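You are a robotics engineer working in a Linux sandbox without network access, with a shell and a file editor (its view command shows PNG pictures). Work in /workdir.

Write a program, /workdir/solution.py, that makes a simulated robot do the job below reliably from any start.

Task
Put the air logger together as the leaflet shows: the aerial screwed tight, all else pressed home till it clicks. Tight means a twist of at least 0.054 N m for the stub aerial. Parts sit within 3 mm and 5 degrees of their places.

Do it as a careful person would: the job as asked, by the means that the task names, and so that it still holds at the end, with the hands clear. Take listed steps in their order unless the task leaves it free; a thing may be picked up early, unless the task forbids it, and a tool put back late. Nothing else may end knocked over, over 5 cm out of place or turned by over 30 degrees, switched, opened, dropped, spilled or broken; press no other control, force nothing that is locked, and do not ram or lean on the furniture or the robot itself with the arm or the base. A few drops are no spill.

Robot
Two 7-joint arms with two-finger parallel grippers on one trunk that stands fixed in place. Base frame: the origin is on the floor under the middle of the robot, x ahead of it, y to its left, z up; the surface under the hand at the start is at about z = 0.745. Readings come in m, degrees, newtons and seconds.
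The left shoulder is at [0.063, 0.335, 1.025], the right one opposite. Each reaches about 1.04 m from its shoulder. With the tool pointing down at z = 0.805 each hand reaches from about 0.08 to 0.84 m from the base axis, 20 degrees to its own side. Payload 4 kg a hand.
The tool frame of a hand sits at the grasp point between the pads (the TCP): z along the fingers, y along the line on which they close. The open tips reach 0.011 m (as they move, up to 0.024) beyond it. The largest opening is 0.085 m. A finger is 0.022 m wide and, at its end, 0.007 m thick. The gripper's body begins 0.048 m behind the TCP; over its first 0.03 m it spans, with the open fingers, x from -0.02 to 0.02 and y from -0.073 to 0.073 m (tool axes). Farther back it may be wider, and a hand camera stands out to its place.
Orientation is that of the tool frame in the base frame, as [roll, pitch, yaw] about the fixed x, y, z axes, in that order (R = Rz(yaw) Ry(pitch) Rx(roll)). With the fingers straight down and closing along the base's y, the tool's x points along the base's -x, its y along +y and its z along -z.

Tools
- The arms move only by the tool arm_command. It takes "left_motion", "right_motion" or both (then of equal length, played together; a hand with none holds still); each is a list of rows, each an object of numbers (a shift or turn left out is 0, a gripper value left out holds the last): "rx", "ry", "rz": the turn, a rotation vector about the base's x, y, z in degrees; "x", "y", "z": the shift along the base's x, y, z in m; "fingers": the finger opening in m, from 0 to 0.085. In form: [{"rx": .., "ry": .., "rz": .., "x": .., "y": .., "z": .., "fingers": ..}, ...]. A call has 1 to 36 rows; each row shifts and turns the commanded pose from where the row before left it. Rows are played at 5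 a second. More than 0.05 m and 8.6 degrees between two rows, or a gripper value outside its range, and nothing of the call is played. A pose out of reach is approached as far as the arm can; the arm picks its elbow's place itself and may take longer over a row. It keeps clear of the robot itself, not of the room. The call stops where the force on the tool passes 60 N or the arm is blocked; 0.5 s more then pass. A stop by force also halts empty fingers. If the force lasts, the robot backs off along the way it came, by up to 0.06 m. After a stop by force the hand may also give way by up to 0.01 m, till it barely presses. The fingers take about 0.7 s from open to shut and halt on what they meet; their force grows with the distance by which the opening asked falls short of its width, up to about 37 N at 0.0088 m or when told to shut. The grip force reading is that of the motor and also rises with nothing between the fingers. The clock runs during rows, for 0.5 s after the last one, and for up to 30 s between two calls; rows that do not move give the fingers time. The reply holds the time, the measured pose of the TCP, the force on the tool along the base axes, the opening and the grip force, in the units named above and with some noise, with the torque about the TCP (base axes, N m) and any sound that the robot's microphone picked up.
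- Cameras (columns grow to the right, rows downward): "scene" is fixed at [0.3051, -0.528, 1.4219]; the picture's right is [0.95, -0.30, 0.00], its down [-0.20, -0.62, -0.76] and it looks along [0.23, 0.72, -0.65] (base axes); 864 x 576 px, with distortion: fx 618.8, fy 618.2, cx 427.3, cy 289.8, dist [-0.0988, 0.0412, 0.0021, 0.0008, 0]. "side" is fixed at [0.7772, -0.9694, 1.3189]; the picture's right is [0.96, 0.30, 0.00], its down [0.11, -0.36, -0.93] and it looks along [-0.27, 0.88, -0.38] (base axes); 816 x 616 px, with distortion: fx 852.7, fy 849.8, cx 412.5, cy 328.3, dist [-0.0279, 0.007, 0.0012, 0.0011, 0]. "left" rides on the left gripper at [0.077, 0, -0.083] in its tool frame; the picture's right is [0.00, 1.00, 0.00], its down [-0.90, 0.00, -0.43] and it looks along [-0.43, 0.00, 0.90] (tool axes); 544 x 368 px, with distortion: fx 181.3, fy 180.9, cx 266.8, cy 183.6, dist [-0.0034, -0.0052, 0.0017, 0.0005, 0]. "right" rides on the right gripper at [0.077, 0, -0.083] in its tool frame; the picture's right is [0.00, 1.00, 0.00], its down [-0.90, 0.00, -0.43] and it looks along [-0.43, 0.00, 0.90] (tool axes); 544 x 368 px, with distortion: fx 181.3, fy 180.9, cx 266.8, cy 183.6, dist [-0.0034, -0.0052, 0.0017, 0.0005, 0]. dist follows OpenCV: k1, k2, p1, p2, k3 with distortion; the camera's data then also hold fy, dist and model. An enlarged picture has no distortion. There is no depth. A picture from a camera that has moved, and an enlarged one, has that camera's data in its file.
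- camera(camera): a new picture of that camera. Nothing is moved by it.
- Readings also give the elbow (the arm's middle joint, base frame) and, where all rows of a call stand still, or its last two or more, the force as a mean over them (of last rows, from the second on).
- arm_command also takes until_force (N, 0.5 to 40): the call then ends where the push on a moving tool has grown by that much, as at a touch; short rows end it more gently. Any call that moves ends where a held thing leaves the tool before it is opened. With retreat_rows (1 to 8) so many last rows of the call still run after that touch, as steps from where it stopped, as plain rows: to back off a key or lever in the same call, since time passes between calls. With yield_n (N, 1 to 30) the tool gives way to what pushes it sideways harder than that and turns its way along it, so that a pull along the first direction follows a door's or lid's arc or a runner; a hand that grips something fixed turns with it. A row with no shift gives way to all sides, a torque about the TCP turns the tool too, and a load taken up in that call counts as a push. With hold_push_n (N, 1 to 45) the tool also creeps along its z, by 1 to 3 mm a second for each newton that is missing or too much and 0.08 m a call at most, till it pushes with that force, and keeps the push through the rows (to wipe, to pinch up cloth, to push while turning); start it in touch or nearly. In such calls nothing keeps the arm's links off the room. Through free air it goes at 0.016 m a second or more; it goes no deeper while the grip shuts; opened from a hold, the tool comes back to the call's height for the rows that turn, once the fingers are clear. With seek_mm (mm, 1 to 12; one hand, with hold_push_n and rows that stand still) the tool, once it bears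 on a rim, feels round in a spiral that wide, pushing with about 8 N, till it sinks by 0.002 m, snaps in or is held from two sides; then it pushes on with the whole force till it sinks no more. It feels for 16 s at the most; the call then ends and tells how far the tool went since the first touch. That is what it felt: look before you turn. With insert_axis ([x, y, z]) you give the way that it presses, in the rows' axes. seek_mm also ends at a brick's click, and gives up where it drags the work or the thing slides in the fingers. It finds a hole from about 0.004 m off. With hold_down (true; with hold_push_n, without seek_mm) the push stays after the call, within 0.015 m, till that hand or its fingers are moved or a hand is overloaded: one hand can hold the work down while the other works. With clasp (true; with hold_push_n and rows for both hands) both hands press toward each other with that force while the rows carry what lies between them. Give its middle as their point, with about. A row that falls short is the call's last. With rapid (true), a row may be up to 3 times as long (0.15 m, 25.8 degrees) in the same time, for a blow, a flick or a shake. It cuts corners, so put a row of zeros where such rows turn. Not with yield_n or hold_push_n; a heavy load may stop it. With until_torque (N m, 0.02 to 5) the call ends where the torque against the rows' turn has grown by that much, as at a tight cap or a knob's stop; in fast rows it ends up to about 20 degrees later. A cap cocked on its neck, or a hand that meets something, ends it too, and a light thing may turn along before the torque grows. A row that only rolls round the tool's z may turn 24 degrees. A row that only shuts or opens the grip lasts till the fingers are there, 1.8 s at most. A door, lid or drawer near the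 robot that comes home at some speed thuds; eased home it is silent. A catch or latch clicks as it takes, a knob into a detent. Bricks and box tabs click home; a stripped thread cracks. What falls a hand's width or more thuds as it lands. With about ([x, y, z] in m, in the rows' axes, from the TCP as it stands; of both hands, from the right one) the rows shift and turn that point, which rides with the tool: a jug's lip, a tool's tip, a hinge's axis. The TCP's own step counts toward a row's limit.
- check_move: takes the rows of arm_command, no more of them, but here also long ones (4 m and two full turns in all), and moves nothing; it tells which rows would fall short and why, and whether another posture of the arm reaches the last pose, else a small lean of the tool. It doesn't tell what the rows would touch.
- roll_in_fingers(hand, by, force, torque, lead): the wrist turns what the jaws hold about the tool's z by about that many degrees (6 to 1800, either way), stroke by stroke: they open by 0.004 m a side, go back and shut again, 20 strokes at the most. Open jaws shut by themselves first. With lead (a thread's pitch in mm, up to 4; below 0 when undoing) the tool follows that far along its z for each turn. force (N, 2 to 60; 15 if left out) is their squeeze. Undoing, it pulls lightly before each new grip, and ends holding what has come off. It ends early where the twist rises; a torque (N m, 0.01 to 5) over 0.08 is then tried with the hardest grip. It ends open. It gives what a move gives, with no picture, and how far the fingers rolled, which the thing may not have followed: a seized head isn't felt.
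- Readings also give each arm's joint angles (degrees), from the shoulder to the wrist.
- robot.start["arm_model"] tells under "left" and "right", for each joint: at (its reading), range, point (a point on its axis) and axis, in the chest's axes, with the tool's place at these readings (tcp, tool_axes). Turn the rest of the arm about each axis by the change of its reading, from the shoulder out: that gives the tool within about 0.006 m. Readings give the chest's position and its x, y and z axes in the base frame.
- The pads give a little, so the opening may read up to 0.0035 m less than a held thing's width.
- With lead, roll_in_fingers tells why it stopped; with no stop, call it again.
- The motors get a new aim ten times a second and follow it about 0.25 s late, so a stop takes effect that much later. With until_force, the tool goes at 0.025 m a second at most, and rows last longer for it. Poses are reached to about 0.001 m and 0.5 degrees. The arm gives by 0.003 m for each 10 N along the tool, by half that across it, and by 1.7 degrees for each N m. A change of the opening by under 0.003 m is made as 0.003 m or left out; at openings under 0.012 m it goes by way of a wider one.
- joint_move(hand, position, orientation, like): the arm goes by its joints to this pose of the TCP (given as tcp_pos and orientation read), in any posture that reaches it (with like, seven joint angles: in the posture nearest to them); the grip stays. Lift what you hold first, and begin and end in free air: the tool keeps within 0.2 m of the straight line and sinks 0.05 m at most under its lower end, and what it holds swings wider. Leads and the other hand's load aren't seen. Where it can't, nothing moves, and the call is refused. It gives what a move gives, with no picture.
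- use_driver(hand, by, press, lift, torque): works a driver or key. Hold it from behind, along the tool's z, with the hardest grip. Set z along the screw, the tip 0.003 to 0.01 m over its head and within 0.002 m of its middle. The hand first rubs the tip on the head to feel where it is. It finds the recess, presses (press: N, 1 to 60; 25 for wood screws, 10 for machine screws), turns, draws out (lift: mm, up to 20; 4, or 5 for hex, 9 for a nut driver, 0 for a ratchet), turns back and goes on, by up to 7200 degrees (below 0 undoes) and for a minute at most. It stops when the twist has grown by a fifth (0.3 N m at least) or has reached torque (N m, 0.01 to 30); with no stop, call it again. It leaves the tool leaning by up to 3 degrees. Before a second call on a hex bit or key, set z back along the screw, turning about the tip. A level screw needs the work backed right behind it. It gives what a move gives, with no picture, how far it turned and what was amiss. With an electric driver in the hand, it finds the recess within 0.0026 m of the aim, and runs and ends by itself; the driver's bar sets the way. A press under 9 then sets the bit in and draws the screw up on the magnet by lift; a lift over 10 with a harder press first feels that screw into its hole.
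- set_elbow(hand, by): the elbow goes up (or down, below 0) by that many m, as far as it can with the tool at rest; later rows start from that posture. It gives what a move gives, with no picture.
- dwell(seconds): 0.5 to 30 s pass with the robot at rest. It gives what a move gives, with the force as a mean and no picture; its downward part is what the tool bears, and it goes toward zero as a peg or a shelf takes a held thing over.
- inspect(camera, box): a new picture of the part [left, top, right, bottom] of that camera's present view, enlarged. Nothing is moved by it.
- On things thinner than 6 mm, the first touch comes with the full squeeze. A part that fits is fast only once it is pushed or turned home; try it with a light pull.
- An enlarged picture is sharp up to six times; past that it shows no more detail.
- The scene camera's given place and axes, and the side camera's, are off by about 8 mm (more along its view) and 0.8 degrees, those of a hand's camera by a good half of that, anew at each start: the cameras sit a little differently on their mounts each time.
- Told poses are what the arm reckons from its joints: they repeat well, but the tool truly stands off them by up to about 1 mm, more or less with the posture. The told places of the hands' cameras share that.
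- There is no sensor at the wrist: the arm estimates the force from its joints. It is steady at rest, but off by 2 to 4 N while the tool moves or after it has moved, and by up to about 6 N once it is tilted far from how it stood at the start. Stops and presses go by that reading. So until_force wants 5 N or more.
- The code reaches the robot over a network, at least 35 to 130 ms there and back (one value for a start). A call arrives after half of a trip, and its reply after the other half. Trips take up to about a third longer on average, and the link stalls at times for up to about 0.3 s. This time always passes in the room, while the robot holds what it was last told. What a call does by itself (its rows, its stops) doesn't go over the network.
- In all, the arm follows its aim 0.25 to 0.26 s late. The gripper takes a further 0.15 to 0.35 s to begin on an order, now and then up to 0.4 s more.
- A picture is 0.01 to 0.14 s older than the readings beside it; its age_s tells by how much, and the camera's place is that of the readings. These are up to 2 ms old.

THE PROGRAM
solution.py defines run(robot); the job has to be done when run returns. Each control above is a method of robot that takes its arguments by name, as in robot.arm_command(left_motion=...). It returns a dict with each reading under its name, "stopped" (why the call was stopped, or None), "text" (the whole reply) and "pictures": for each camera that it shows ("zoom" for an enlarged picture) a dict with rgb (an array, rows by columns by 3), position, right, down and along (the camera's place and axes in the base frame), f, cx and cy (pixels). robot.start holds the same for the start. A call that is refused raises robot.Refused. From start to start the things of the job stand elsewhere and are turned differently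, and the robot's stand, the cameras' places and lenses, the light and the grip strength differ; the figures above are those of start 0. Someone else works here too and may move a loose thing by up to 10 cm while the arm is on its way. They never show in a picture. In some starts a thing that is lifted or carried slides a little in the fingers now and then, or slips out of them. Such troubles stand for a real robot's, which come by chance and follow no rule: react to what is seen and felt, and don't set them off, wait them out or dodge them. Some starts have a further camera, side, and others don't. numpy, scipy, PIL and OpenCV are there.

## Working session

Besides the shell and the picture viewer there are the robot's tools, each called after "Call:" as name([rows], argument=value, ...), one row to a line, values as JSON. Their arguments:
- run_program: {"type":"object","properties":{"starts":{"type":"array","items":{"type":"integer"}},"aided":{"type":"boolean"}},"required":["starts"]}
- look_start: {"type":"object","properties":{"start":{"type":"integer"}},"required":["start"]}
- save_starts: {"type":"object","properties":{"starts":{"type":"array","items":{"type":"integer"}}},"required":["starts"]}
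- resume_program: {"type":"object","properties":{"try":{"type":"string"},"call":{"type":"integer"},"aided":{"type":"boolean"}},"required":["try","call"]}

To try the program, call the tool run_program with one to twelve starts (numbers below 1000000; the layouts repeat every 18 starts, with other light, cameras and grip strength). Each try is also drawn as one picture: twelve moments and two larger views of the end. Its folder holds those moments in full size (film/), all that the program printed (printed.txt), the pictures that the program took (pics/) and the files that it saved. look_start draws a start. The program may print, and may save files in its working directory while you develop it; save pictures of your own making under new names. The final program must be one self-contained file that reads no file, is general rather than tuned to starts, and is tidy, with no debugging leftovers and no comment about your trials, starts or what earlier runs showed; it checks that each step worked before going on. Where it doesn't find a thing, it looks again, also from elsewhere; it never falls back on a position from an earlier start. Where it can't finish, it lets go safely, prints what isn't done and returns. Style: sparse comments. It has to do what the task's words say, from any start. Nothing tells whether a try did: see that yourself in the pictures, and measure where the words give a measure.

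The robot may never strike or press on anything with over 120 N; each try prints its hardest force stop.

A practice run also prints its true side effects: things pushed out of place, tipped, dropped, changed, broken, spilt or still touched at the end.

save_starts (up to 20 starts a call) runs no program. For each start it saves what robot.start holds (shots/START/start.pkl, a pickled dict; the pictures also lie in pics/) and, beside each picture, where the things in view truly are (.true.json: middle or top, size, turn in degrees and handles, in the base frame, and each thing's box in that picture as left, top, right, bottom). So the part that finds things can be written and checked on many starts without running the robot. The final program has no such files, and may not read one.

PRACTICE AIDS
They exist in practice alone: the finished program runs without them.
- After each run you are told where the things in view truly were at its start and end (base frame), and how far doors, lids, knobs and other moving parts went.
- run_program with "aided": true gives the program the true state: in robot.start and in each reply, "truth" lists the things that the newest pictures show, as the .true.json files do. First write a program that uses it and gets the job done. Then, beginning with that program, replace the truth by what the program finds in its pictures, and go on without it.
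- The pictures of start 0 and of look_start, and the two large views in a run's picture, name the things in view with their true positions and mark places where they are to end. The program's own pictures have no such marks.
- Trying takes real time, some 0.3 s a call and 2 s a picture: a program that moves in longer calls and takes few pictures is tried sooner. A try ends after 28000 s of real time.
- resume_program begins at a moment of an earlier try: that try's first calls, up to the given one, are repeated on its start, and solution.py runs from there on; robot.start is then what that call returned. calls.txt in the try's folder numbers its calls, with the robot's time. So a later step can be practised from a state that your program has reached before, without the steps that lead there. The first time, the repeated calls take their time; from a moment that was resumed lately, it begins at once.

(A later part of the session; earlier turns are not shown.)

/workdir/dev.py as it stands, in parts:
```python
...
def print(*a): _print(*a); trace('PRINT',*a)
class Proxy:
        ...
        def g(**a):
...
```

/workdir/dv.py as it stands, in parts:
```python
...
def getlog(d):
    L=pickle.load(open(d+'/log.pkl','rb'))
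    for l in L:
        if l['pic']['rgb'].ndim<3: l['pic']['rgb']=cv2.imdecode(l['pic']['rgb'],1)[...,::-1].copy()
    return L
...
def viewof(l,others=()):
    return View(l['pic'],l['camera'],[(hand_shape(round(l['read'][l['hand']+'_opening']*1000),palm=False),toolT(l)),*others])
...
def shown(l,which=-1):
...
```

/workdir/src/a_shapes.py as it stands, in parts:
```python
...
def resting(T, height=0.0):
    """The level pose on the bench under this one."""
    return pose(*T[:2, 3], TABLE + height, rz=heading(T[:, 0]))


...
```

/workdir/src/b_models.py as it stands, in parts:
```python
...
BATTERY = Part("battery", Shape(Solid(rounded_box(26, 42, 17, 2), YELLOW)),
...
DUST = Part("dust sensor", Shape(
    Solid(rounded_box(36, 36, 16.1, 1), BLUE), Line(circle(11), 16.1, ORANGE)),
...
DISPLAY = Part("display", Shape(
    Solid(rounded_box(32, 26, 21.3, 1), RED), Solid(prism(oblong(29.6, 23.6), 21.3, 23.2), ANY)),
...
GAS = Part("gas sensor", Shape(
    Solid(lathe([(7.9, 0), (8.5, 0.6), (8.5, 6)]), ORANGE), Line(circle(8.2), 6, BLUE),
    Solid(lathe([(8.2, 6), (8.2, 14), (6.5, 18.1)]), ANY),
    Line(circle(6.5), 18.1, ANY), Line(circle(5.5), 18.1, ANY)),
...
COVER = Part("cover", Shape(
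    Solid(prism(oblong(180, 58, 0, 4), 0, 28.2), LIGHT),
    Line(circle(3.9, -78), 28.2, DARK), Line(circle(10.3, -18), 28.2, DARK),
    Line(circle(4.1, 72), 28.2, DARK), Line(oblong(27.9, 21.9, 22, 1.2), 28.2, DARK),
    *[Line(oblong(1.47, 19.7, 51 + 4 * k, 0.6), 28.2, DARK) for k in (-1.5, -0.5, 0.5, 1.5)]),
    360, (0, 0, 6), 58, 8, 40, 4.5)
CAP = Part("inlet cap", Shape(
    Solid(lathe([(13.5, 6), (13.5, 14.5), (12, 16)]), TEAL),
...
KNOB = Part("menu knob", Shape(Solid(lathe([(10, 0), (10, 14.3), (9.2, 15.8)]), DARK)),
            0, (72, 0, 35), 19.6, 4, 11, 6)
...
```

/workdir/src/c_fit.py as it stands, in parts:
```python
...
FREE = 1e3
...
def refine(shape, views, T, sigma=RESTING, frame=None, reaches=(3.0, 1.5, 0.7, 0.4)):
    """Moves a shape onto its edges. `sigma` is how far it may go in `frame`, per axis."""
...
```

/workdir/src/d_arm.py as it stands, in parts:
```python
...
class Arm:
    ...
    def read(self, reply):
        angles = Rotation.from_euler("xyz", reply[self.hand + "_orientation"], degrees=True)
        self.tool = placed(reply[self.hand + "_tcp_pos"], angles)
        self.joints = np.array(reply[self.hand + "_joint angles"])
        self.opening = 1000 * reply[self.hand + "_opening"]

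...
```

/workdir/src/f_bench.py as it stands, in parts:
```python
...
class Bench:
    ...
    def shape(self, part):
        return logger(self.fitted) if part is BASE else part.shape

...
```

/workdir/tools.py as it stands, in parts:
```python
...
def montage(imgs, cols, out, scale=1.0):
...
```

```bash
cd /workdir; grep -v '^  \[' runs/018_start2/trace.txt | sed -n '/DONE dust/,$p' | head -42 | cut -c1-230; grep -v '^  \[' runs/018_start2/trace.txt | grep -E 'calib |DONE|PRINT'| head -5; grep -E '^  \[' runs/018_start2/trace.txt | sed -n '/fit\/travel/p' | cut -c1-200
```

```text
DONE dust sensor        snap   0.44 height 1.0593081968827391 seat err [-0.11  0.11  0.  ] tilt 0
plan left (2.2861097111538764, 0)
recheck display 0.84 [546.38  95.25 745.    -0.     0.    42.34] [-0.25 -0.02  0.06] true-est [-0.38  0.75  0.4 ] tilt 0
recheck display 0.74 [546.28  94.91 745.    -0.     0.    42.4 ] [-0.31 -0.18  0.06] true-est [-0.28  1.09  0.4 ] tilt 0
grip 0.57 [-0.76  0.01  0.46 -0.22 -0.01 -0.33] true-est [-0.02  1.01  0.4 ] tilt 0
recheck base 0.77 [613.8  249.21 745.    -0.    -0.    83.67] [-0.31 -0.42 -0.04] true-est [-0.8   0.79 -0.  ] tilt 0
regauge (0.49, [0.0, -0.0, -0.0, 0.01]) (0.49, [0.0, -0.0, -0.02, 0.01]) (0.79, [1.27, 0.19, -2.02, -2.1]) (0.79, [1.27, 0.19, -2.02, -2.1]) true-est [-0.49  0.96 -2.31] tilt 0
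recheck base 0.69 [613.58 249.38 745.    -0.    -0.    83.73] [0.14 0.24 0.06] true-est [-0.58  0.62 -0.  ] tilt 0
regauge (0.75, [0.01, -0.0, 0.01, 0.0]) (0.76, [-0.0, 0.0, 0.06, 0.0]) (0.75, [-0.03, -0.0, 0.16, 0.17]) (0.75, [0.01, -0.0, 0.01, 0.0]) true-est [-0.81  0.84 -2.35] tilt 2
before [ 0.1  -0.12  5.63]
touch [ 0.13 -0.42  5.63]
recheck base 0.7 [613.65 249.41 745.    -0.     0.    83.75] [ 0.03 -0.07  0.02] true-est [-0.65  0.59 -0.  ] tilt 0
regauge (0.73, [0.01, 0.01, 0.0, 0.0]) (0.74, [-0.0, 0.01, 0.04, 0.0]) (0.74, [-0.04, 0.0, 0.14, 0.17]) (0.73, [0.01, 0.01, 0.0, 0.0]) true-est [-0.11  0.75 -2.14] tilt 2
before [-0.12 -0.27  6.13]
touch [ 0.21 -0.04  3.63]
recheck base 0.7 [613.54 249.37 745.    -0.    -0.    83.75] [-0.05  0.11  0.  ] true-est [-0.54  0.63 -0.  ] tilt 0
regauge (0.74, [0.0, -0.0, 0.0, 0.0]) (0.73, [-0.0, -0.0, 0.02, 0.0]) (0.74, [-0.05, -0.0, 0.13, 0.15]) (0.74, [0.0, -0.0, 0.0, 0.0]) true-est [-1.03  0.68 -1.92] tilt 2
before [-0.92 -0.48  5.72]
touch [-0.87 -0.47  5.73]
recheck base 0.7 [613.8  249.13 745.    -0.    -0.    83.75] [-0.2  -0.29 -0.  ] true-est [-0.8   0.87 -0.  ] tilt 0
regauge (0.75, [0.0, -0.0, 0.0, 0.0]) (0.74, [-0.0, 0.0, 0.02, 0.0]) (0.74, [-0.05, -0.0, 0.12, 0.13]) (0.75, [0.0, -0.0, 0.0, 0.0]) true-est [-0.32  0.48 -2.12] tilt 2
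before [0.7  0.17 6.22]
touch [ 0.73 -0.03  5.92]
recheck base 0.69 [613.62 249.56 745.    -0.    -0.    83.8 ] [0.41 0.23 0.05] true-est [-0.62  0.44 -0.  ] tilt 0
regauge (0.74, [0.0, -0.0, 0.0, 0.0]) (0.74, [-0.0, -0.0, 0.01, 0.0]) (0.73, [-0.04, -0.0, 0.09, 0.12]) (0.74, [0.0, -0.0, 0.0, 0.0]) true-est [-0.58  0.25 -2.23] tilt 2
before [0.12 0.6  5.52]
touch [ 0.14 -0.    3.62]
recheck base 0.69 [613.78 249.28 745.    -0.    -0.    83.82] [-0.26 -0.19  0.02] true-est [-0.78  0.72 -0.  ] tilt 0
regauge (0.76, [0.0, 0.01, 0.0, 0.0]) (0.77, [-0.0, 0.0, 0.01, 0.0]) (0.74, [-0.04, 0.0, 0.09, 0.09]) (0.76, [0.0, 0.01, 0.0, 0.0]) true-est [-0.3   0.97 -1.62] tilt 2
before [ 0.04 -0.6   5.42]
touch [ 0.83 -1.03  5.72]
recheck base 0.68 [614.17 249.53 745.    -0.     0.    83.48] [ 0.29 -0.35 -0.34] true-est [-1.17  0.47 -0.  ] tilt 0
regauge (0.74, [-0.0, 0.01, 0.0, 0.0]) (0.74, [-0.0, 0.01, 0.0, 0.0]) (0.73, [-0.08, -0.0, 0.15, 0.09]) (0.74, [-0.0, 0.01, 0.0, 0.0]) true-est [-0.53 -0.04 -1.63] tilt 2
before [-1.19  0.59  5.82]
touch [-0.9  -0.19  3.52]
recheck base 0.7 [613.98 248.77 745.    -0.     0.    83.42] [-0.78  0.1  -0.06] true-est [-0.98  0.23 -0.  ] tilt 0
regauge (0.74, [0.0, 0.0, 0.0, 0.0]) (0.74, [-0.0, 0.0, 0.01, 0.0]) (0.74, [-0.05, -0.0, 0.11, 0.09]) (0.74, [0.0, 0.0, 0.0, 0.0]) true-est [-0.43  0.71 -1.95] tilt 2
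before [1.73 0.71 6.31]
touch [1.49 0.59 6.42]
PRINT display: it does not enter its place
recheck base 0.79 [614.07 248.44 745.    -0.     0.    83.38] [-0.31 -0.13 -0.04] true-est [-1.07  0.56 -0.  ] tilt 0
regauge (0.4, [-0.02, -0.01, -0.01, 0.0]) (0.81, [-0.0, 0.01, 3.67, -0.0]) (0.81, [-0.23, 0.01, 3.8, 6.22]) (0.81, [-0.0, 0.01, 3.67, -0.0]) true-est [-0.49  0.65 -2.35] tilt 2
calib view 0.74 [614.41 248.55 739.6   -0.22   0.1   83.78]
calib view 0.77 [614.93 248.72 739.44   0.01  -0.01  83.79]
calib view 0.78 [615.21 249.49 739.07   0.3   -0.33  83.82]
calib view 0.76 [614.62 249.39 738.9    0.25  -0.17  83.75]
calib [-0.44  2.01 -5.15 -0.19  0.09  0.05] [614.73 249.07 745.     0.01  -0.01  83.79] 0.1097099552128643
  [41] 87s fit/travel l [609.8 194.4 883.1] [-179.8, -0.1, 83.8] o=42.0 F=[-0.9, 0.2, -0.7]  q=[ 24  44  20  74 -15  65 -87]  
  [65] 125s fit/travel l [612.1 231.3 885.2] [-179.9, -0.1, 84.1] o=36.0 F=[-1.3, 0.5, 0.7]  q=[ 21  43  21  76 -15  64 -83]  
  [81] 153s fit/travel l [612.6 231.2 883.9] [-179.8, 0.1, 83.8] o=36.0 F=[-2.4, -0.5, 0.7]  q=[ 21  43  20  76 -15  64 -83]  
  [108] 190s fit/travel l [615.6 270.6 886.6] [-179.8, -0.1, -96.0] o=26.0 F=[-1.0, -2.4, 1.4]  q=[ 15  42  17  76 -13  63 100]  
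  [164] 241s fit/travel l [616.9 271.7 884.1] [-179.8, -2.0, -96.4] o=26.0 F=[-1.0, -1.0, -0.9]  q=[ 14  42  17  76 -15  64 102]  
  [219] 292s fit/travel l [616.7 271.4 887.9] [-179.7, -1.9, -96.4] o=26.0 F=[-1.2, -0.7, 1.9]  q=[ 14  42  17  76 -15  64 102]  
  [273] 341s fit/travel l [616.7 270.7 887.6] [-179.8, -2.0, -96.4] o=26.0 F=[-1.0, -0.8, -0.5]  q=[ 14  42  17  76 -15  64 102]  
  [329] 393s fit/travel l [617.1 271.1 887.9] [-179.8, -1.9, -96.4] o=26.0 F=[-0.5, -0.1, 1.0]  q=[ 14  42  17  76 -15  64 102]  
  [384] 445s fit/travel l [616.  271.4 887.8] [-179.8, -2.1, -96.3] o=26.0 F=[-1.4, -1.2, 0.3]  q=[ 14  42  17  76 -15  64 102]  
  [442] 500s fit/travel l [617.1 271.5 887.9] [-179.8, -2.1, -96.3] o=26.0 F=[-0.2, -0.2, 0.9]  q=[ 14  42  17  76 -15  64 102]  
  [502] 555s fit/travel l [616.9 271.8 888. ] [-179.8, -2.0, -96.4] o=26.0 F=[-2.3, -1.5, 0.3]  q=[ 14  42  17  76 -15  64 102]  
```

```bash
cd /workdir; for s in 0 1; do echo == $s; grep -E '^(calib |before|touch|pushed|DONE|PRINT|roll|stroke)' runs/018_start$s/trace.txt | cut -c1-150; done; grep -B3 -A1 'left the tool' runs/018_start0/trace.txt | cut -c1-200
```

```text
== 0
calib view 0.84 [ 548.62  214.18  746.65   -0.19    0.18 -149.44]
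calib view 0.82 [ 553.48  219.89  746.96   -0.23    0.02 -149.4 ]
calib view 0.79 [ 548.05  225.75  745.67   -0.28   -0.27 -149.37]
calib view 0.74 [ 541.83  221.62  746.53   -0.35    0.17 -149.5 ]
calib [ 4.69  2.36  2.88 -0.01  0.04 -0.06] [ 547.44  219.84  745.     -0.01    0.   -149.36] 0.25047027656698817
before [-1.12  0.25  6.03]
touch [-0.64 -0.06  0.93]
pushed [-0.08 -0.42 -0.27]        snap
DONE battery        snap   0.77 height 0.6466238556971575 seat err [0.29 0.21 0.  ] tilt 0
before [-0.01  0.12  6.16]
touch [-0.22  0.36  1.36]
pushed [-0.42  0.07 -2.24]     snap
DONE dust sensor     snap   0.67 height 0.5247574597102584 seat err [-0.36  0.21  0.  ] tilt 0
PRINT display: the display is not where it was
before [-0.53  0.34  5.89]
touch [-0.6   0.62  2.69]
pushed [-0.22 -0.24  0.4 ]        snap
DONE display        snap   0.18 height 0.833830227485123 seat err [-0.05  0.03  0.  ] tilt 0
before [ 0.04 -0.33  5.45]
touch [-0.24  0.18  0.55]
pushed [-0.42 -0.02 -3.15]        snap
DONE gas sensor        snap   0.3 height 0.5251634490035713 seat err [0.34 0.38 0.  ] tilt 0
before [-0.11  0.17 41.87]
touch [-0.11  0.09  1.78]
pushed [0.43 0.23 0.47]      snap
DONE cover      snap   0.96 height 0.9775317649726958 seat err [ 0. -0.  0.] tilt 0
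before [-0.27 -0.18  8.13]
touch [-0.48  0.7   2.03]
pushed [-0.14 -0.    0.43]     snap
DONE inlet cap     snap   0.5 height 1.8664743036853224 seat err [-0.87 -0.33  1.  ] tilt 0
PRINT menu knob: it slipped out of the fingers
before [-0.36  1.05 12.74]
touch [-0.46  0.87  9.04]
before [ 0.26  0.88 13.14]
touch [-0.15  0.77  8.34]
before [-0.59 -0.14 13.25]
touch [-0.2  -0.26  0.85]
pushed [-1.03  0.06 -3.86]                 snap
DONE menu knob                 snap   0.67 height 0.4499822632434416 seat err [ 0.2  -0.22  0.  ] tilt 0
before [0.26 0.37 7.92]
touch [-0.18  0.28  3.82]
stroke 144 [  40.9   65.    73.8   81.8  -62.7   79.  -135.6] seat err [-0.03  0.22  3.  ] tilt 0
stroke 288 [  41.    65.7   74.9   81.7  -63.7   80.  -135.2] seat err [-0.03  0.22  3.  ] tilt 0
stroke 432 [  41.8   67.8   78.4   81.9  -66.4   82.4 -134.1] seat err [-0.03  0.22  3.  ] tilt 0
stroke 576 [  42.    68.9   79.9   81.7  -67.6   83.7 -133.8] seat err [ 0.31 -1.15  2.  ] tilt 0
stroke 720 [  42.    69.6   81.1   81.6  -68.6   84.9 -133.3] seat err [-0.03  0.22  2.  ] tilt 0
stroke 864 [  42.4   70.7   82.6   81.8  -69.7   85.8 -132.8] seat err [ 0.31 -1.15  2.  ] tilt 0
stroke 1008 [  42.5   71.5   83.8   81.9  -70.9   86.6 -132.1] seat err [-0.03  0.22  1.  ] tilt 0
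stroke 1152 [  42.8   72.5   85.5   82.   -72.    88.  -131.7] seat err [-0.03  0.22  1.  ] tilt 0
stroke 1296 [  42.5   73.4   86.6   81.8  -73.2   89.3 -131.3] seat err [-0.03  0.22  0.  ] tilt 0
stroke 1440 [  42.8   74.3   88.    82.   -74.3   90.3 -131.1] seat err [-0.03  0.22  0.  ] tilt 0
stroke 1584 [  42.8   75.2   89.3   81.9  -75.3   91.4 -130.6] seat err [ 0.48 -0.27  0.  ] tilt 0
roll the twist at the wrist rose to the torque asked for
DONE aerial                                                                                          0.23 height 0.2832352646800018 seat err [ 0.59 -0
PRINT real 810 cpu 38 pictures 114
== 1
calib view 0.87 [434.4   81.1  744.1   -0.26  -0.15  89.58]
calib view 0.78 [428.11  82.9  743.9    0.22  -0.11  89.55]
calib view 0.83 [425.61  77.13 744.67   0.26  -0.01  89.58]
calib view 0.76 [430.7   73.27 743.75   0.06   0.32  89.56]
calib [-1.24 -3.89 -2.76  0.04  0.09  0.06] [430.3   78.32 745.     0.     0.    89.56] 0.15122487180930264
PRINT battery: the battery is not where it was
before [ 0.1  -0.11  5.88]
touch [-0.25 -0.61  1.68]
pushed [ 0.45 -0.25  0.27]     snap
DONE battery     snap   0.54 height 0.9149476210995999 seat err [0. 0. 0.] tilt 0
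before [ 0.27 -0.02  6.25]
touch [0.27 0.08 1.25]
pushed [ 0.31  0.04 -0.46]      snap
DONE dust sensor      snap   0.54 height 0.9013985197913144 seat err [0. 0. 0.] tilt 0
before [0.18 0.11 6.09]
touch [-0.16 -0.2   2.49]
pushed [0.39 0.71 0.68]        snap
DONE display        snap   0.39 height 0.8186941585610157 seat err [0. 0. 0.] tilt 0
before [0.32 0.07 6.27]
touch [0.12 0.07 1.77]
pushed [-0.03  0.67 -1.93]      snap
DONE gas sensor      snap   0.38 height 0.5858037121685129 seat err [0. 0. 0.] tilt 0
before [-0.13 -0.39 41.88]
touch [ 0.02 -0.04  1.28]
pushed [ 1.07  0.17 -0.12]     snap
DONE cover     snap   0.96 height 1.0295596392927564 seat err [0. 0. 0.] tilt 0
before [-0.29  0.13  8.02]
touch [-0.34  0.23  1.82]
pushed [-0.49  0.23  1.42]       snap 
DONE inlet cap       snap    0.82 height 1.8003680380741116 seat err [ 0.   -0.31  1.  ] tilt 0
before [ 0.16  0.1  13.29]
touch [ 0.16 -0.4   0.29]
pushed [-0.19 -0.   -4.21]      snap
DONE menu knob      snap   0.46 height 0.5986314923901546 seat err [0.01 0.26 0.  ] tilt 0
before [ 0.8  -0.59  8.17]
touch [ 0.06 -0.3   3.67]
stroke 144 [-100.3  -73.4  -89.4   92.9  -73.3   89.5  -75.8] seat err [-0.01 -0.36  3.  ] tilt 0
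stroke 288 [-100.3  -74.1  -88.4   93.1  -74.1   90.4  -75.1] seat err [-0.01 -0.36  3.  ] tilt 0
stroke 432 [-100.6  -75.2  -87.1   93.   -75.2   92.1  -74.8] seat err [-0.01 -0.36  3.  ] tilt 0
stroke 576 [-100.3  -76.7  -85.3   92.9  -76.3   93.7  -74.4] seat err [ 0.99 -0.34  2.  ] tilt 0
stroke 720 [-100.5  -77.6  -84.3   93.   -77.2   94.8  -74.1] seat err [-0.01 -0.36  2.  ] tilt 0
stroke 864 [-100.4  -78.6  -82.9   93.1  -78.1   96.1  -73.8] seat err [-0.02  0.64  1.  ] tilt 0
stroke 1008 [-100.5  -79.8  -81.6   93.3  -79.3   97.3  -73.5] seat err [-0.01 -0.36  1.  ] tilt 0
stroke 1152 [-100.9  -81.3  -79.7   93.1  -80.7   99.6  -73.1] seat err [-0.01 -0.36  1.  ] tilt 0
stroke 1296 [-100.9  -82.4  -78.4   93.1  -81.5  100.8  -73. ] seat err [-0.01 -0.36  0.  ] tilt 0
stroke 1440 [-100.9  -82.5  -78.4   93.1  -81.6  100.8  -73. ] seat err [-0.02  0.64  0.  ] tilt 0
stroke 1584 [-101.1  -83.3  -77.3   93.3  -82.5  102.   -72.5] seat err [-0.02 -0.72  0.  ] tilt 0
roll the twist at the wrist rose to the torque asked for
DONE aerial                                                                                             0.19 height 0.9758853486912358 seat err [-0.02
PRINT real 728 cpu 31 pictures 102
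grip 0.43 [-0.02  0.1   0.45 -0.35  0.05  7.31] true-est [ 0.25 -2.08  1.1 ] tilt 2
  [209] 327s fetch/pick l [349.  -62.5 792.5] [-179.9, 0.1, -55.4] o=19.9 F=[-0.1, -0.4, -2.2]    
  [210] 328s pick/rise l [349.1 -62.4 883.2] [-179.8, 0.1, -55.5] o=12.4 F=[-0.1, 0.0, -1.4]    {'heard': 'thud'}
  [211] 329s fit/travel l [349.2 -62.4 883.1] [-179.9, 0.2, -55.5] o=0.0 F=[0.0, -0.2, -1.6]  q=[ 66  34  20  92 -13  56  13] LIKE [ 33.  30.  20. 100. -13.  52. -38.] STOP stopped (left hand): the he
PRINT menu knob: it slipped out of the fingers
```

```bash
cd /workdir; python - <<'E'
exec(open('/workdir/dv.py').read().split("if __name__")[0])
L=getlog('runs/018_start2')
ims=[shown(l) for l in L if 99<=l['n']<=113 and l['fits'] and abs(l['fits'][0]['size'][0]-32)<1][:5]
L=getlog('runs/018_start0')
ims+=[shown(l) for l in L if l['n'] in (208,)]
montage(ims,3,'pics/m.png',0.95)
E
```

```text
(no output)
```

View /workdir/pics/m.png

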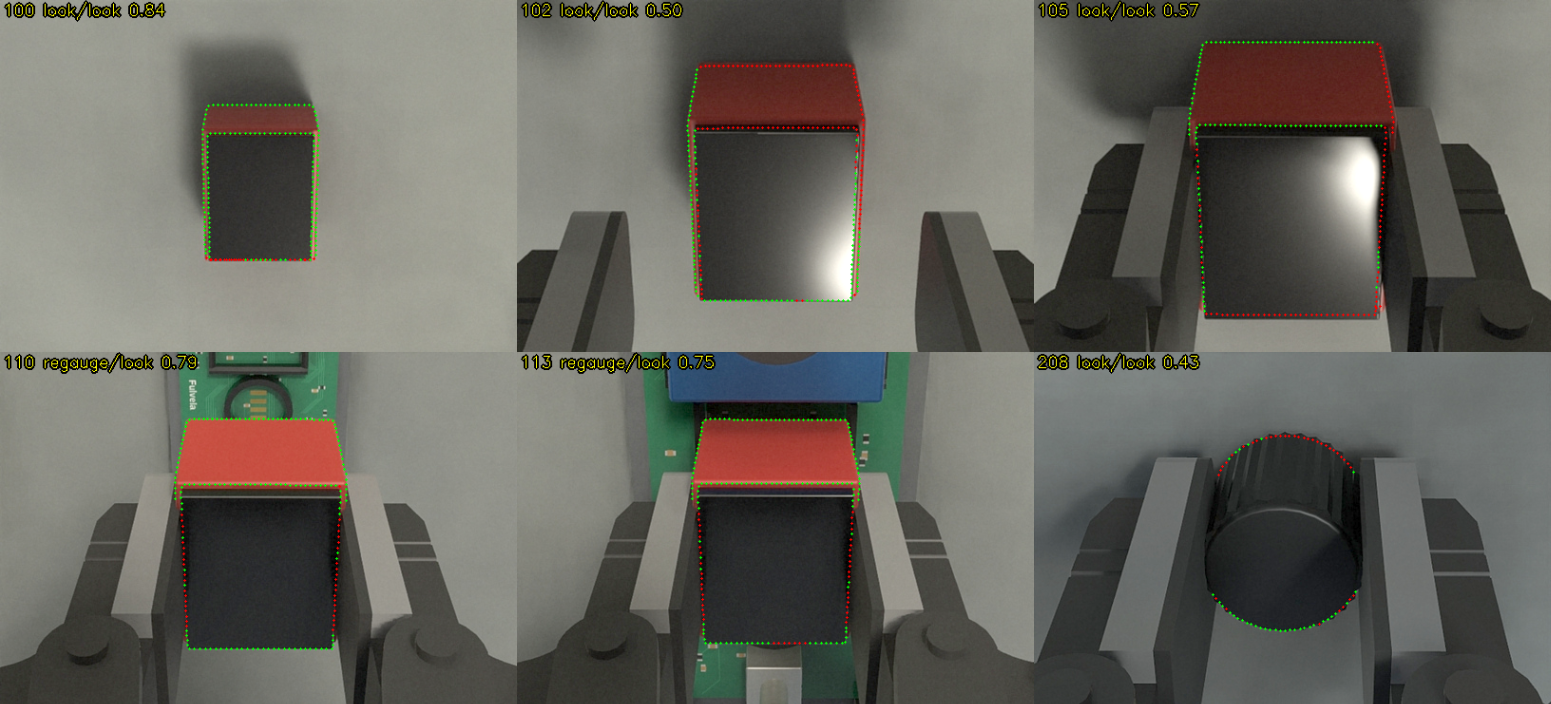

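```bash
cd /workdir; cat > exp/t12.py <<'E'
exec(open('/workdir/dv.py').read().split("if __name__")[0])
import sys
PARTS=[BATTERY,DUST,DISPLAY,GAS,COVER,CAP,KNOB]
R={}
for d in sys.argv[1:]:
    L=getlog(d); grp=[]
    for l in L:
        if 'discover' in l['who'] or 'regauge' in l['who'] or not l['fits']: continue
        f=max(l['fits'],key=lambda f:f['score'])
        if abs(f['T'][2,3]-745)>3: continue
        for p in PARTS:
            if np.allclose(f['size'],p.shape.high-p.shape.low,atol=0.6):
                v=viewof(l); T=resting(f['T']); g=refine(p.shape,[v],T,(FREE,FREE,5,.005,.005,5),reaches=(2,1,1,.5,.4))
                dist=v.camera[2,3]-745-p.shape.high[2]*0.7
                R.setdefault(p.name,[]).append((d[-10:],dist,g.T[2,3]-745,g.score,g.T[:2,3]))
for n,r in R.items():
    print(n)
    for d in sorted({x[0] for x in r}): print('   ',d,' | '.join('%3.0f z%+.2f s%.2f %.2f %.2f'%(*x[1:4],*x[4]) for x in r if x[0]==d))
E
python exp/t12.py runs/011_start3 runs/018_start0 runs/018_start1 runs/018_start2
```

```text
battery
    011_start3 216 z-0.70 s0.99 381.65 335.12 | 116 z+0.28 s0.95 381.97 334.84 |  96 z+0.10 s1.00 381.79 334.96
    018_start0 219 z-0.14 s0.99 347.22 227.48 | 121 z+0.63 s1.00 347.79 227.35 |  99 z+0.86 s1.00 347.84 226.65
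    018_start1 222 z-0.39 s1.00 525.66 15.23 | 123 z+0.00 s0.00 525.65 15.09 | 221 z+0.45 s1.00 589.42 38.46 | 124 z+0.70 s1.00 589.44 38.77 | 102 z+0.52 s1.00 589.66 39.05
    018_start2 226 z-0.17 s1.00 403.49 360.72 | 128 z+0.83 s1.00 403.99 360.81 | 107 z+0.89 s1.00 403.71 360.90
dust sensor
    011_start3 217 z-0.53 s0.99 332.88 111.34 | 118 z+0.37 s0.98 333.03 111.51 |  98 z+0.75 s0.98 333.05 111.24
    018_start0 221 z+0.12 s0.99 484.32 378.84 | 122 z+0.93 s0.98 484.72 378.54 | 101 z+1.01 s0.97 484.59 378.31
    018_start1 223 z-0.59 s0.98 368.47 372.51 | 124 z+0.44 s0.99 368.91 372.54 | 103 z+0.80 s0.98 369.75 371.91
    018_start2 228 z+0.27 s0.99 471.71 423.77 | 129 z+0.64 s0.99 471.78 423.71 | 108 z+0.76 s0.97 471.87 423.42
display
    011_start3 212 z+2.06 s0.89 336.06 31.34 | 122 z+1.46 s0.91 336.10 31.23 |  95 z+1.39 s0.78 335.84 31.28
    018_start0 218 z+2.68 s0.89 373.37 336.81 | 125 z+1.80 s0.87 373.20 337.02 | 217 z+2.34 s0.87 373.24 337.09 | 125 z+1.56 s0.88 373.49 336.98 |  97 z+1.28 s0.69 372.91 336.76
    018_start1 220 z+2.20 s0.79 486.07 283.43 | 127 z+1.31 s0.93 485.86 283.68 | 100 z+1.24 s0.91 485.72 283.31
    018_start2 225 z+2.31 s0.90 546.84 95.73 | 132 z+1.70 s0.99 546.78 95.43 | 105 z+2.11 s0.91 547.05 95.61
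gas sensor
    011_start3 216 z+0.95 s0.84 374.15 231.87 | 120 z+0.88 s0.93 374.29 231.96 |  97 z+1.25 s0.96 374.19 231.65
    018_start0 220 z+0.20 s0.85 686.64 234.33 | 123 z+0.85 s0.90 687.19 234.25 | 100 z+0.95 s0.97 686.89 234.43
    018_start1 223 z+0.69 s0.86 417.65 283.01 | 125 z+0.60 s0.90 417.93 282.92 | 104 z+1.19 s0.96 417.72 282.71
cover
    011_start3 209 z+0.88 s1.00 349.32 -101.11 | 119 z+0.79 s0.99 349.16 -101.11 |  87 z+0.85 s0.99 349.41 -101.11
    018_start0 209 z+1.00 s0.98 473.22 3.33 | 121 z+1.05 s0.93 473.43 3.13 |  89 z+0.94 s0.96 474.34 2.10
    018_start1 212 z+1.19 s0.99 292.35 99.89 | 124 z+1.19 s0.98 292.74 99.77 |  93 z+0.84 s1.00 292.52 99.52
inlet cap
    011_start3 217 z+1.26 s0.96 529.84 249.30 | 120 z+1.52 s0.99 530.07 249.20 | 100 z+2.02 s0.79 530.35 249.48
    018_start0 222 z+1.06 s0.94 524.24 -172.56 | 122 z+1.17 s0.95 524.38 -172.96 | 102 z+2.14 s0.72 524.71 -173.56
    018_start1 224 z+0.93 s0.96 299.93 -69.90 | 125 z+1.54 s0.98 300.11 -70.41 | 104 z+2.32 s0.72 300.13 -70.71
menu knob
    011_start3 217 z-0.83 s0.86 519.12 -151.88 | 119 z+0.12 s0.82 519.58 -152.12 |  94 z+1.00 s0.77 519.81 -151.85
    018_start0 220 z-0.86 s0.95 348.47 -63.07 | 122 z+0.47 s0.82 348.65 -63.22 |  98 z+1.42 s0.75 349.31 -63.04 | 218 z-1.22 s1.00 348.03 -52.86 | 122 z+0.58 s0.81 348.37 -53.00 |  98 z+0.79 s0.77 348.03 -53.19
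    018_start1 222 z-0.65 s0.98 286.46 -18.31 | 125 z+0.12 s0.80 286.22 -18.72 | 101 z+0.96 s0.74 285.77 -18.74
```

```bash
cd /workdir; ls; wc -l src/*.py; cat src/a_shapes.py src/b_models.py
```

```text
build.py
dev.py
dv.py
exp
layouts.txt
pics
runs
shots
solution.py
src
start0
tools.py
  218 src/a_shapes.py
  116 src/b_models.py
  161 src/c_fit.py
  250 src/d_arm.py
   89 src/e_find.py
  168 src/f_bench.py
  125 src/g_hands.py
  164 src/h_job.py
 1291 total
"""Assembles the air logger. Lengths are in mm and angles in degrees."""
import math
from dataclasses import dataclass
from functools import cached_property, lru_cache

import cv2
import numpy as np
from scipy.optimize import least_squares
from scipy.spatial import ConvexHull
from scipy.spatial.transform import Rotation

TABLE = 745.0


# ---------------------------------------------------------------- poses

def turn(vector):
    return cv2.Rodrigues(np.radians(np.asarray(vector, float)))[0]


def pose(x=0.0, y=0.0, z=0.0, rx=0.0, ry=0.0, rz=0.0):
    T = np.eye(4)
    T[:3, :3] = turn([rx, ry, rz])
    T[:3, 3] = x, y, z
    return T


def placed(position, rotation):
    """A pose from the robot's own units."""
    T = pose(*1000 * np.array(position))
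    T[:3, :3] = rotation.as_matrix()
    return T


def twist(T):
    return np.r_[T[:3, 3], Rotation.from_matrix(T[:3, :3]).as_rotvec(degrees=True)]


def inverse(T):
    return np.linalg.inv(T)


def apply(T, points):
    return np.asarray(points, float) @ T[:3, :3].T + T[:3, 3]


def heading(vector):
    return math.degrees(math.atan2(vector[1], vector[0]))


def wrap(angle):
    return (angle + 180.0) % 360.0 - 180.0


def tilt(T):
    return math.degrees(math.acos(np.clip(T[2, 2], -1.0, 1.0)))


def resting(T, height=0.0):
    """The level pose on the bench under this one."""
    return pose(*T[:2, 3], TABLE + height, rz=heading(T[:, 0]))


def norm(vector):
    return float(np.linalg.norm(vector))


# ---------------------------------------------------------------- shapes

# A tint is the mix of red, green and blue that is higher inside an edge than outside.
ANY = (0.0, 0.0, 0.0)
LIGHT = (0.33, 0.34, 0.33)
DARK = (-0.33, -0.34, -0.33)
YELLOW = (0.4, 0.4, -0.8)
BLUE = (-0.7, 0.0, 0.7)
RED = (0.8, -0.4, -0.4)
TEAL = (-0.8, 0.4, 0.4)
GREEN = (-0.6, 0.8, -0.2)
ORANGE = (0.7, 0.0, -0.7)
GOLD = (0.8, -0.3, -0.5)
ON_BOARD = (0.2, -0.9, 0.0)
IN_RIM = (-0.2, 0.9, 0.0)


def circle(radius, x=0.0, count=48):
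    angles = np.linspace(0, 2 * np.pi, count, endpoint=False)
    return np.c_[x + radius * np.cos(angles), radius * np.sin(angles)]


def oblong(length, width, x=0.0, corner=0.0):
    angles = np.radians(np.linspace(0, 90, 5) if corner else [45.0])
    arcs = []
    for quarter, (sx, sy) in enumerate([(1, 1), (-1, 1), (-1, -1), (1, -1)]):
        a = angles + quarter * np.pi / 2
        middle = [x + sx * (length / 2 - corner), sy * (width / 2 - corner)]
        arcs.append(middle + corner * np.c_[np.cos(a), np.sin(a)])
    return np.vstack(arcs)


def level(curve, z):
    return np.c_[curve, np.full(len(curve), z)]


def prism(curve, low, high):
    return np.vstack([level(curve, low), level(curve, high)])


def lathe(profile, x=0.0):
    return np.vstack([level(circle(radius, x), z) for radius, z in profile])


def rounded_box(length, width, height, radius):
    layers = []
    for a in np.radians([0, 22.5, 45, 67.5, 90]):
        inset, rise = radius * (1 - math.cos(a)), radius * (1 - math.sin(a))
        curve = oblong(length - 2 * inset, width - 2 * inset, 0, max(radius - inset, 0.01))
        layers += [level(curve, rise), level(curve, height - rise)]
    return np.vstack(layers)


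def resample(ring, lengths, step):
    """Evenly spaced points and directions on a closed polygon."""
    ends = np.cumsum(lengths)
    at = (np.arange(max(8, int(ends[-1] / step))) + 0.5)
    at *= ends[-1] / len(at)
    side = np.searchsorted(ends, at)
    along = (np.roll(ring, -1, axis=0) - ring)[side]
    points = ring[side] + along * (1 - (ends[side] - at) / lengths[side])[:, None]
    return points, along / np.linalg.norm(along, axis=1)[:, None]


class Solid:
    """A convex body: it shows its silhouette if it has a tint, and hides what is behind it."""

    def __init__(self, points, tint=None):
        hull = ConvexHull(points)
        self.points = np.asarray(points, float)[hull.vertices]
        self.planes = np.unique(hull.equations.round(4), axis=0)
        self.tint = tint

    def moved(self, shift):
        return Solid(self.points + shift, self.tint)

    def distance(self, points):
        return (points @ self.planes[:, :3].T + self.planes[:, 3]).max(axis=1)

    def edge(self, eye, step):
        rays = self.points - eye
        ahead = rays.mean(axis=0) / norm(rays.mean(axis=0))
        right = np.cross(ahead, np.eye(3)[np.argmin(abs(ahead))])
        right /= norm(right)
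        depth = rays @ ahead
        flat = rays @ np.c_[right, np.cross(right, ahead)] * (depth.mean() / depth)[:, None]
        order = cv2.convexHull(flat.astype(np.float32), returnPoints=False)[:, 0]
        lengths = np.linalg.norm(np.roll(flat[order], -1, axis=0) - flat[order], axis=1)
        return resample(self.points[order], lengths + 1e-9, step)

    def hides(self, points, eye, margin):
        depth = points @ self.planes[:, :3].T + self.planes[:, 3] - margin
        slope = (eye - points) @ self.planes[:, :3].T
        crossing = -depth / np.where(abs(slope) < 1e-9, 1e-9, slope)
        enter = np.where(slope < 0, crossing, 0.0).max(axis=1)
        leave = np.where(slope >= 0, crossing, 1.0).min(axis=1)
        return enter < leave


class Line:
    """A level curve; for a wall, its height is `facing` where its outside looks at the eye."""

    def __init__(self, curve, z, tint, facing=None):
        self.curve, self.z, self.tint = curve, z, tint
        self.facing = z if facing is None else facing

    def moved(self, shift):
        return Line(self.curve + shift[:2], self.z + shift[2], self.tint, self.facing + shift[2])

    def edge(self, eye, step):
        lengths = np.linalg.norm(np.roll(self.curve, -1, axis=0) - self.curve, axis=1)
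        points, along = resample(self.curve, lengths, step)
        outward = along[:, ::-1] * [1, -1]
        faces = ((eye[:2] - points) * outward).sum(axis=1) > 0
        return np.c_[points, np.where(faces, self.facing, self.z)], level(along, 0.0)


class Shape:
    def __init__(self, *pieces):
        self.pieces = pieces
        self.solids = [p for p in pieces if isinstance(p, Solid)]
        self.edges = [p for p in pieces if p.tint is not None]
        self.points = np.vstack([s.points for s in self.solids])
        self.low, self.high = self.points.min(axis=0), self.points.max(axis=0)
        self.middle = (self.low + self.high) / 2
        self.radius = float(np.linalg.norm(self.points - self.middle, axis=1).max())

    def moved(self, shift):
        return [piece.moved(np.array(shift)) for piece in self.pieces]

    def distance(self, points):
        return np.min([s.distance(points) for s in self.solids], axis=0)

    @cached_property
    def skin(self):
        """Points spread over the surface."""
        ticks = [np.linspace(a, b, 2 + int((b - a) / 4)) for a, b in zip(self.low, self.high)]
        grid = np.stack(np.meshgrid(*ticks), axis=-1).reshape(-1, 3)
        return grid[abs(self.distance(grid) + 0.5) < 2.0]

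    def hides(self, points, eye, margin):
        return np.any([s.hides(points, eye, margin) for s in self.solids], axis=0)

    def outline(self, eye, step):
        """Points, directions, tints and piece numbers of the edges that the eye sees."""
        found = [piece.edge(eye, step) for piece in self.edges]
        points, along = (np.vstack(column) for column in zip(*found))
        piece = np.repeat(np.arange(len(found)), [len(p) for p, _ in found])
        tints = np.array([edge.tint for edge in self.edges])[piece]
        seen = ~self.hides(points, eye, -0.08)
        return points[seen], along[seen], tints[seen], piece[seen]
# ---------------------------------------------------------------- the kit

@dataclass(eq=False)
class Part:
    name: str
    shape: Shape
    period: float           # the turn after which it looks the same; 0 if round
    seat: tuple = None      # where its foot ends up on the base
    width: float = 0.0      # between the fingers
    tips: float = 0.0       # height of the fingertips over its foot
    entry: float = 0.0      # height over the seat at which it can first touch
    inside: float = 0.0     # height over the seat below which it has surely entered
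    rim: np.ndarray = None  # outside of its socket


def socket(outside, inside, chamfer, x):
    pads = [Line(oblong(1.54, 5.13, x + 3 * k), 8, GOLD) for k in (-1.5, -0.5, 0.5, 1.5)]
    return [Line(outside, 12, ON_BOARD, 8), Line(inside, 8, IN_RIM, 12 - chamfer), *pads]


def box_socket(length, width, x):
    return socket(oblong(length + 4.6, width + 4.6, x), oblong(length + 0.5, width + 0.5, x), 1, x)


BASE = Part("base", Shape(
    Solid(prism(oblong(180, 58, 0, 4), 0, 6)), Line(oblong(164, 50, 0, 3), 8, GREEN),
    *box_socket(26, 42, -55), *box_socket(36, 36, -18), *box_socket(32, 26, 22),
    *socket(circle(11, 53), circle(8.8, 53), 0, 53),
    Solid(lathe([(2.86, 8), (2.86, 40), (1.9, 41)], -78), ANY),
    Solid(lathe([(3, 8), (3, 45), (2, 46)], 72), ANY),
    Solid(prism(oblong(11.8, 11.8, 72), 8, 15.2), ANY)), 360)
BATTERY = Part("battery", Shape(Solid(rounded_box(26, 42, 17, 2), YELLOW)),
               180, (-55, 0, 8), 42, 7, 4, 3, oblong(30.6, 46.6, -55))
DUST = Part("dust sensor", Shape(
    Solid(rounded_box(36, 36, 16.1, 1), BLUE), Line(circle(11), 16.1, ORANGE)),
    90, (-18, 0, 8), 36, 7, 4, 3, oblong(40.6, 40.6, -18))
DISPLAY = Part("display", Shape(
    Solid(rounded_box(32, 26, 21.3, 1), RED), Solid(prism(oblong(29.6, 23.6), 21.3, 23.2), ANY)),
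    180, (22, 0, 8), 26, 8, 4, 3, oblong(36.6, 30.6, 22))
GAS = Part("gas sensor", Shape(
    Solid(lathe([(7.9, 0), (8.5, 0.6), (8.5, 6)]), ORANGE), Line(circle(8.2), 6, BLUE),
    Solid(lathe([(8.2, 6), (8.2, 14), (6.5, 18.1)]), ANY),
    Line(circle(6.5), 18.1, ANY), Line(circle(5.5), 18.1, ANY)),
    0, (53, 0, 8), 16.4, 7, 4, 3, circle(11, 53))
COVER = Part("cover", Shape(
    Solid(prism(oblong(180, 58, 0, 4), 0, 28.2), LIGHT),
    Line(circle(3.9, -78), 28.2, DARK), Line(circle(10.3, -18), 28.2, DARK),
    Line(circle(4.1, 72), 28.2, DARK), Line(oblong(27.9, 21.9, 22, 1.2), 28.2, DARK),
    *[Line(oblong(1.47, 19.7, 51 + 4 * k, 0.6), 28.2, DARK) for k in (-1.5, -0.5, 0.5, 1.5)]),
    360, (0, 0, 6), 58, 8, 40, 4.5)
CAP = Part("inlet cap", Shape(
    Solid(lathe([(13.5, 6), (13.5, 14.5), (12, 16)]), TEAL),
    Solid(lathe([(9, 0), (10, 1), (10, 6)]), TEAL)), 0, (-18, 0, 28), 27, 7.5, 6, 4.3)
KNOB = Part("menu knob", Shape(Solid(lathe([(10, 0), (10, 14.3), (9.2, 15.8)]), DARK)),
            0, (72, 0, 35), 19.6, 4, 11, 6)
AERIAL = Part("aerial", Shape(
    Solid(lathe([(6.9, 0), (6.9, 12)]), ANY),
    Solid(lathe([(6.2, 12), (6.2, 30), (4, 76), (2.5, 78)]), DARK)),
    0, (-78, 0, 35), 12.4, 14, 6, 5)
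HOLDER = Part("aerial holder", Shape(
    Solid(prism(oblong(50, 50), 0, 5)), Line(oblong(49.4, 49.4, 0, 1), 5.7, LIGHT)), 90)
PERCHED = Shape(*HOLDER.shape.pieces, *AERIAL.shape.moved((0, 0, 6)))

MODULES = [BATTERY, DUST, DISPLAY, GAS]
STEPS = MODULES + [COVER, CAP, KNOB, AERIAL]


@lru_cache(None)
def logger(fitted):
    """The base with these parts on it."""
    pieces = list(BASE.shape.pieces)
    for part in fitted:
        pieces += part.shape.moved(part.seat)
        if part.rim is not None:
            pieces.append(Solid(prism(part.rim, 8, 12)))
    return Shape(*pieces)


# ---------------------------------------------------------------- the hand, in its tool frame

def fingertip(opening):
    """How far the tips reach beyond the TCP; the fingers swing on parallel links."""
    return math.sqrt(57.15 ** 2 - (opening / 2 - 5.5) ** 2) - 32.85


def block(x, y, z):
    return np.array([(a, b, c) for a in x for b in y for c in z], float)


PALM = [Solid(block((-38, 38), (-38, 38), (-62, -140))),
        Solid(block((-66, -30), (-24, 24), (-62, -115))),
        Solid(block((40, 102), (-24, 24), (-92, -190))),
        Solid(np.vstack([block([88], (-24, 24), [-60]), block((58, 102), (-24, 24), [-80])]))]


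@lru_cache(None)
def hand_shape(opening, palm=True):
    tip, inner = fingertip(opening), opening / 2
    pad = np.vstack([block((-11, 11), (inner, inner + 7.5), [tip]),
                     block((-11, 11), (inner, inner + 8.5), [tip - 38])])
    finger = np.vstack([block((-9, 9), (inner + 7, inner + 10), [tip - 8]),
                        block((-13.5, 13.5), (inner + 7, inner + 16), [tip - 28]),
                        block((-13.5, 13.5), (inner + 2, inner + 31), [tip - 48])])
    links = np.vstack([block((-19.5, 19.5), (inner + 1, inner + 24), [tip - 38]),
                       block((-19.5, 19.5), (inner - 2, inner + 31), [tip - 52]),
                       block((-19.5, 19.5), (8, 64 + opening / 10), (-62, -92))])
    sides = [Solid(p * [1, side, 1]) for p in (pad, finger, links) for side in (1, -1)]
    return Shape(*sides, *(PALM if palm else PALM[:2]))


def pointing(position, yaw, lean=0.0):
    """Fingers down, the camera standing out toward `yaw`; a lean lifts the camera."""
    T = pose(*position, rz=yaw) @ pose(ry=-lean)
    return T @ np.diag([1.0, -1.0, -1.0, 1.0])
```

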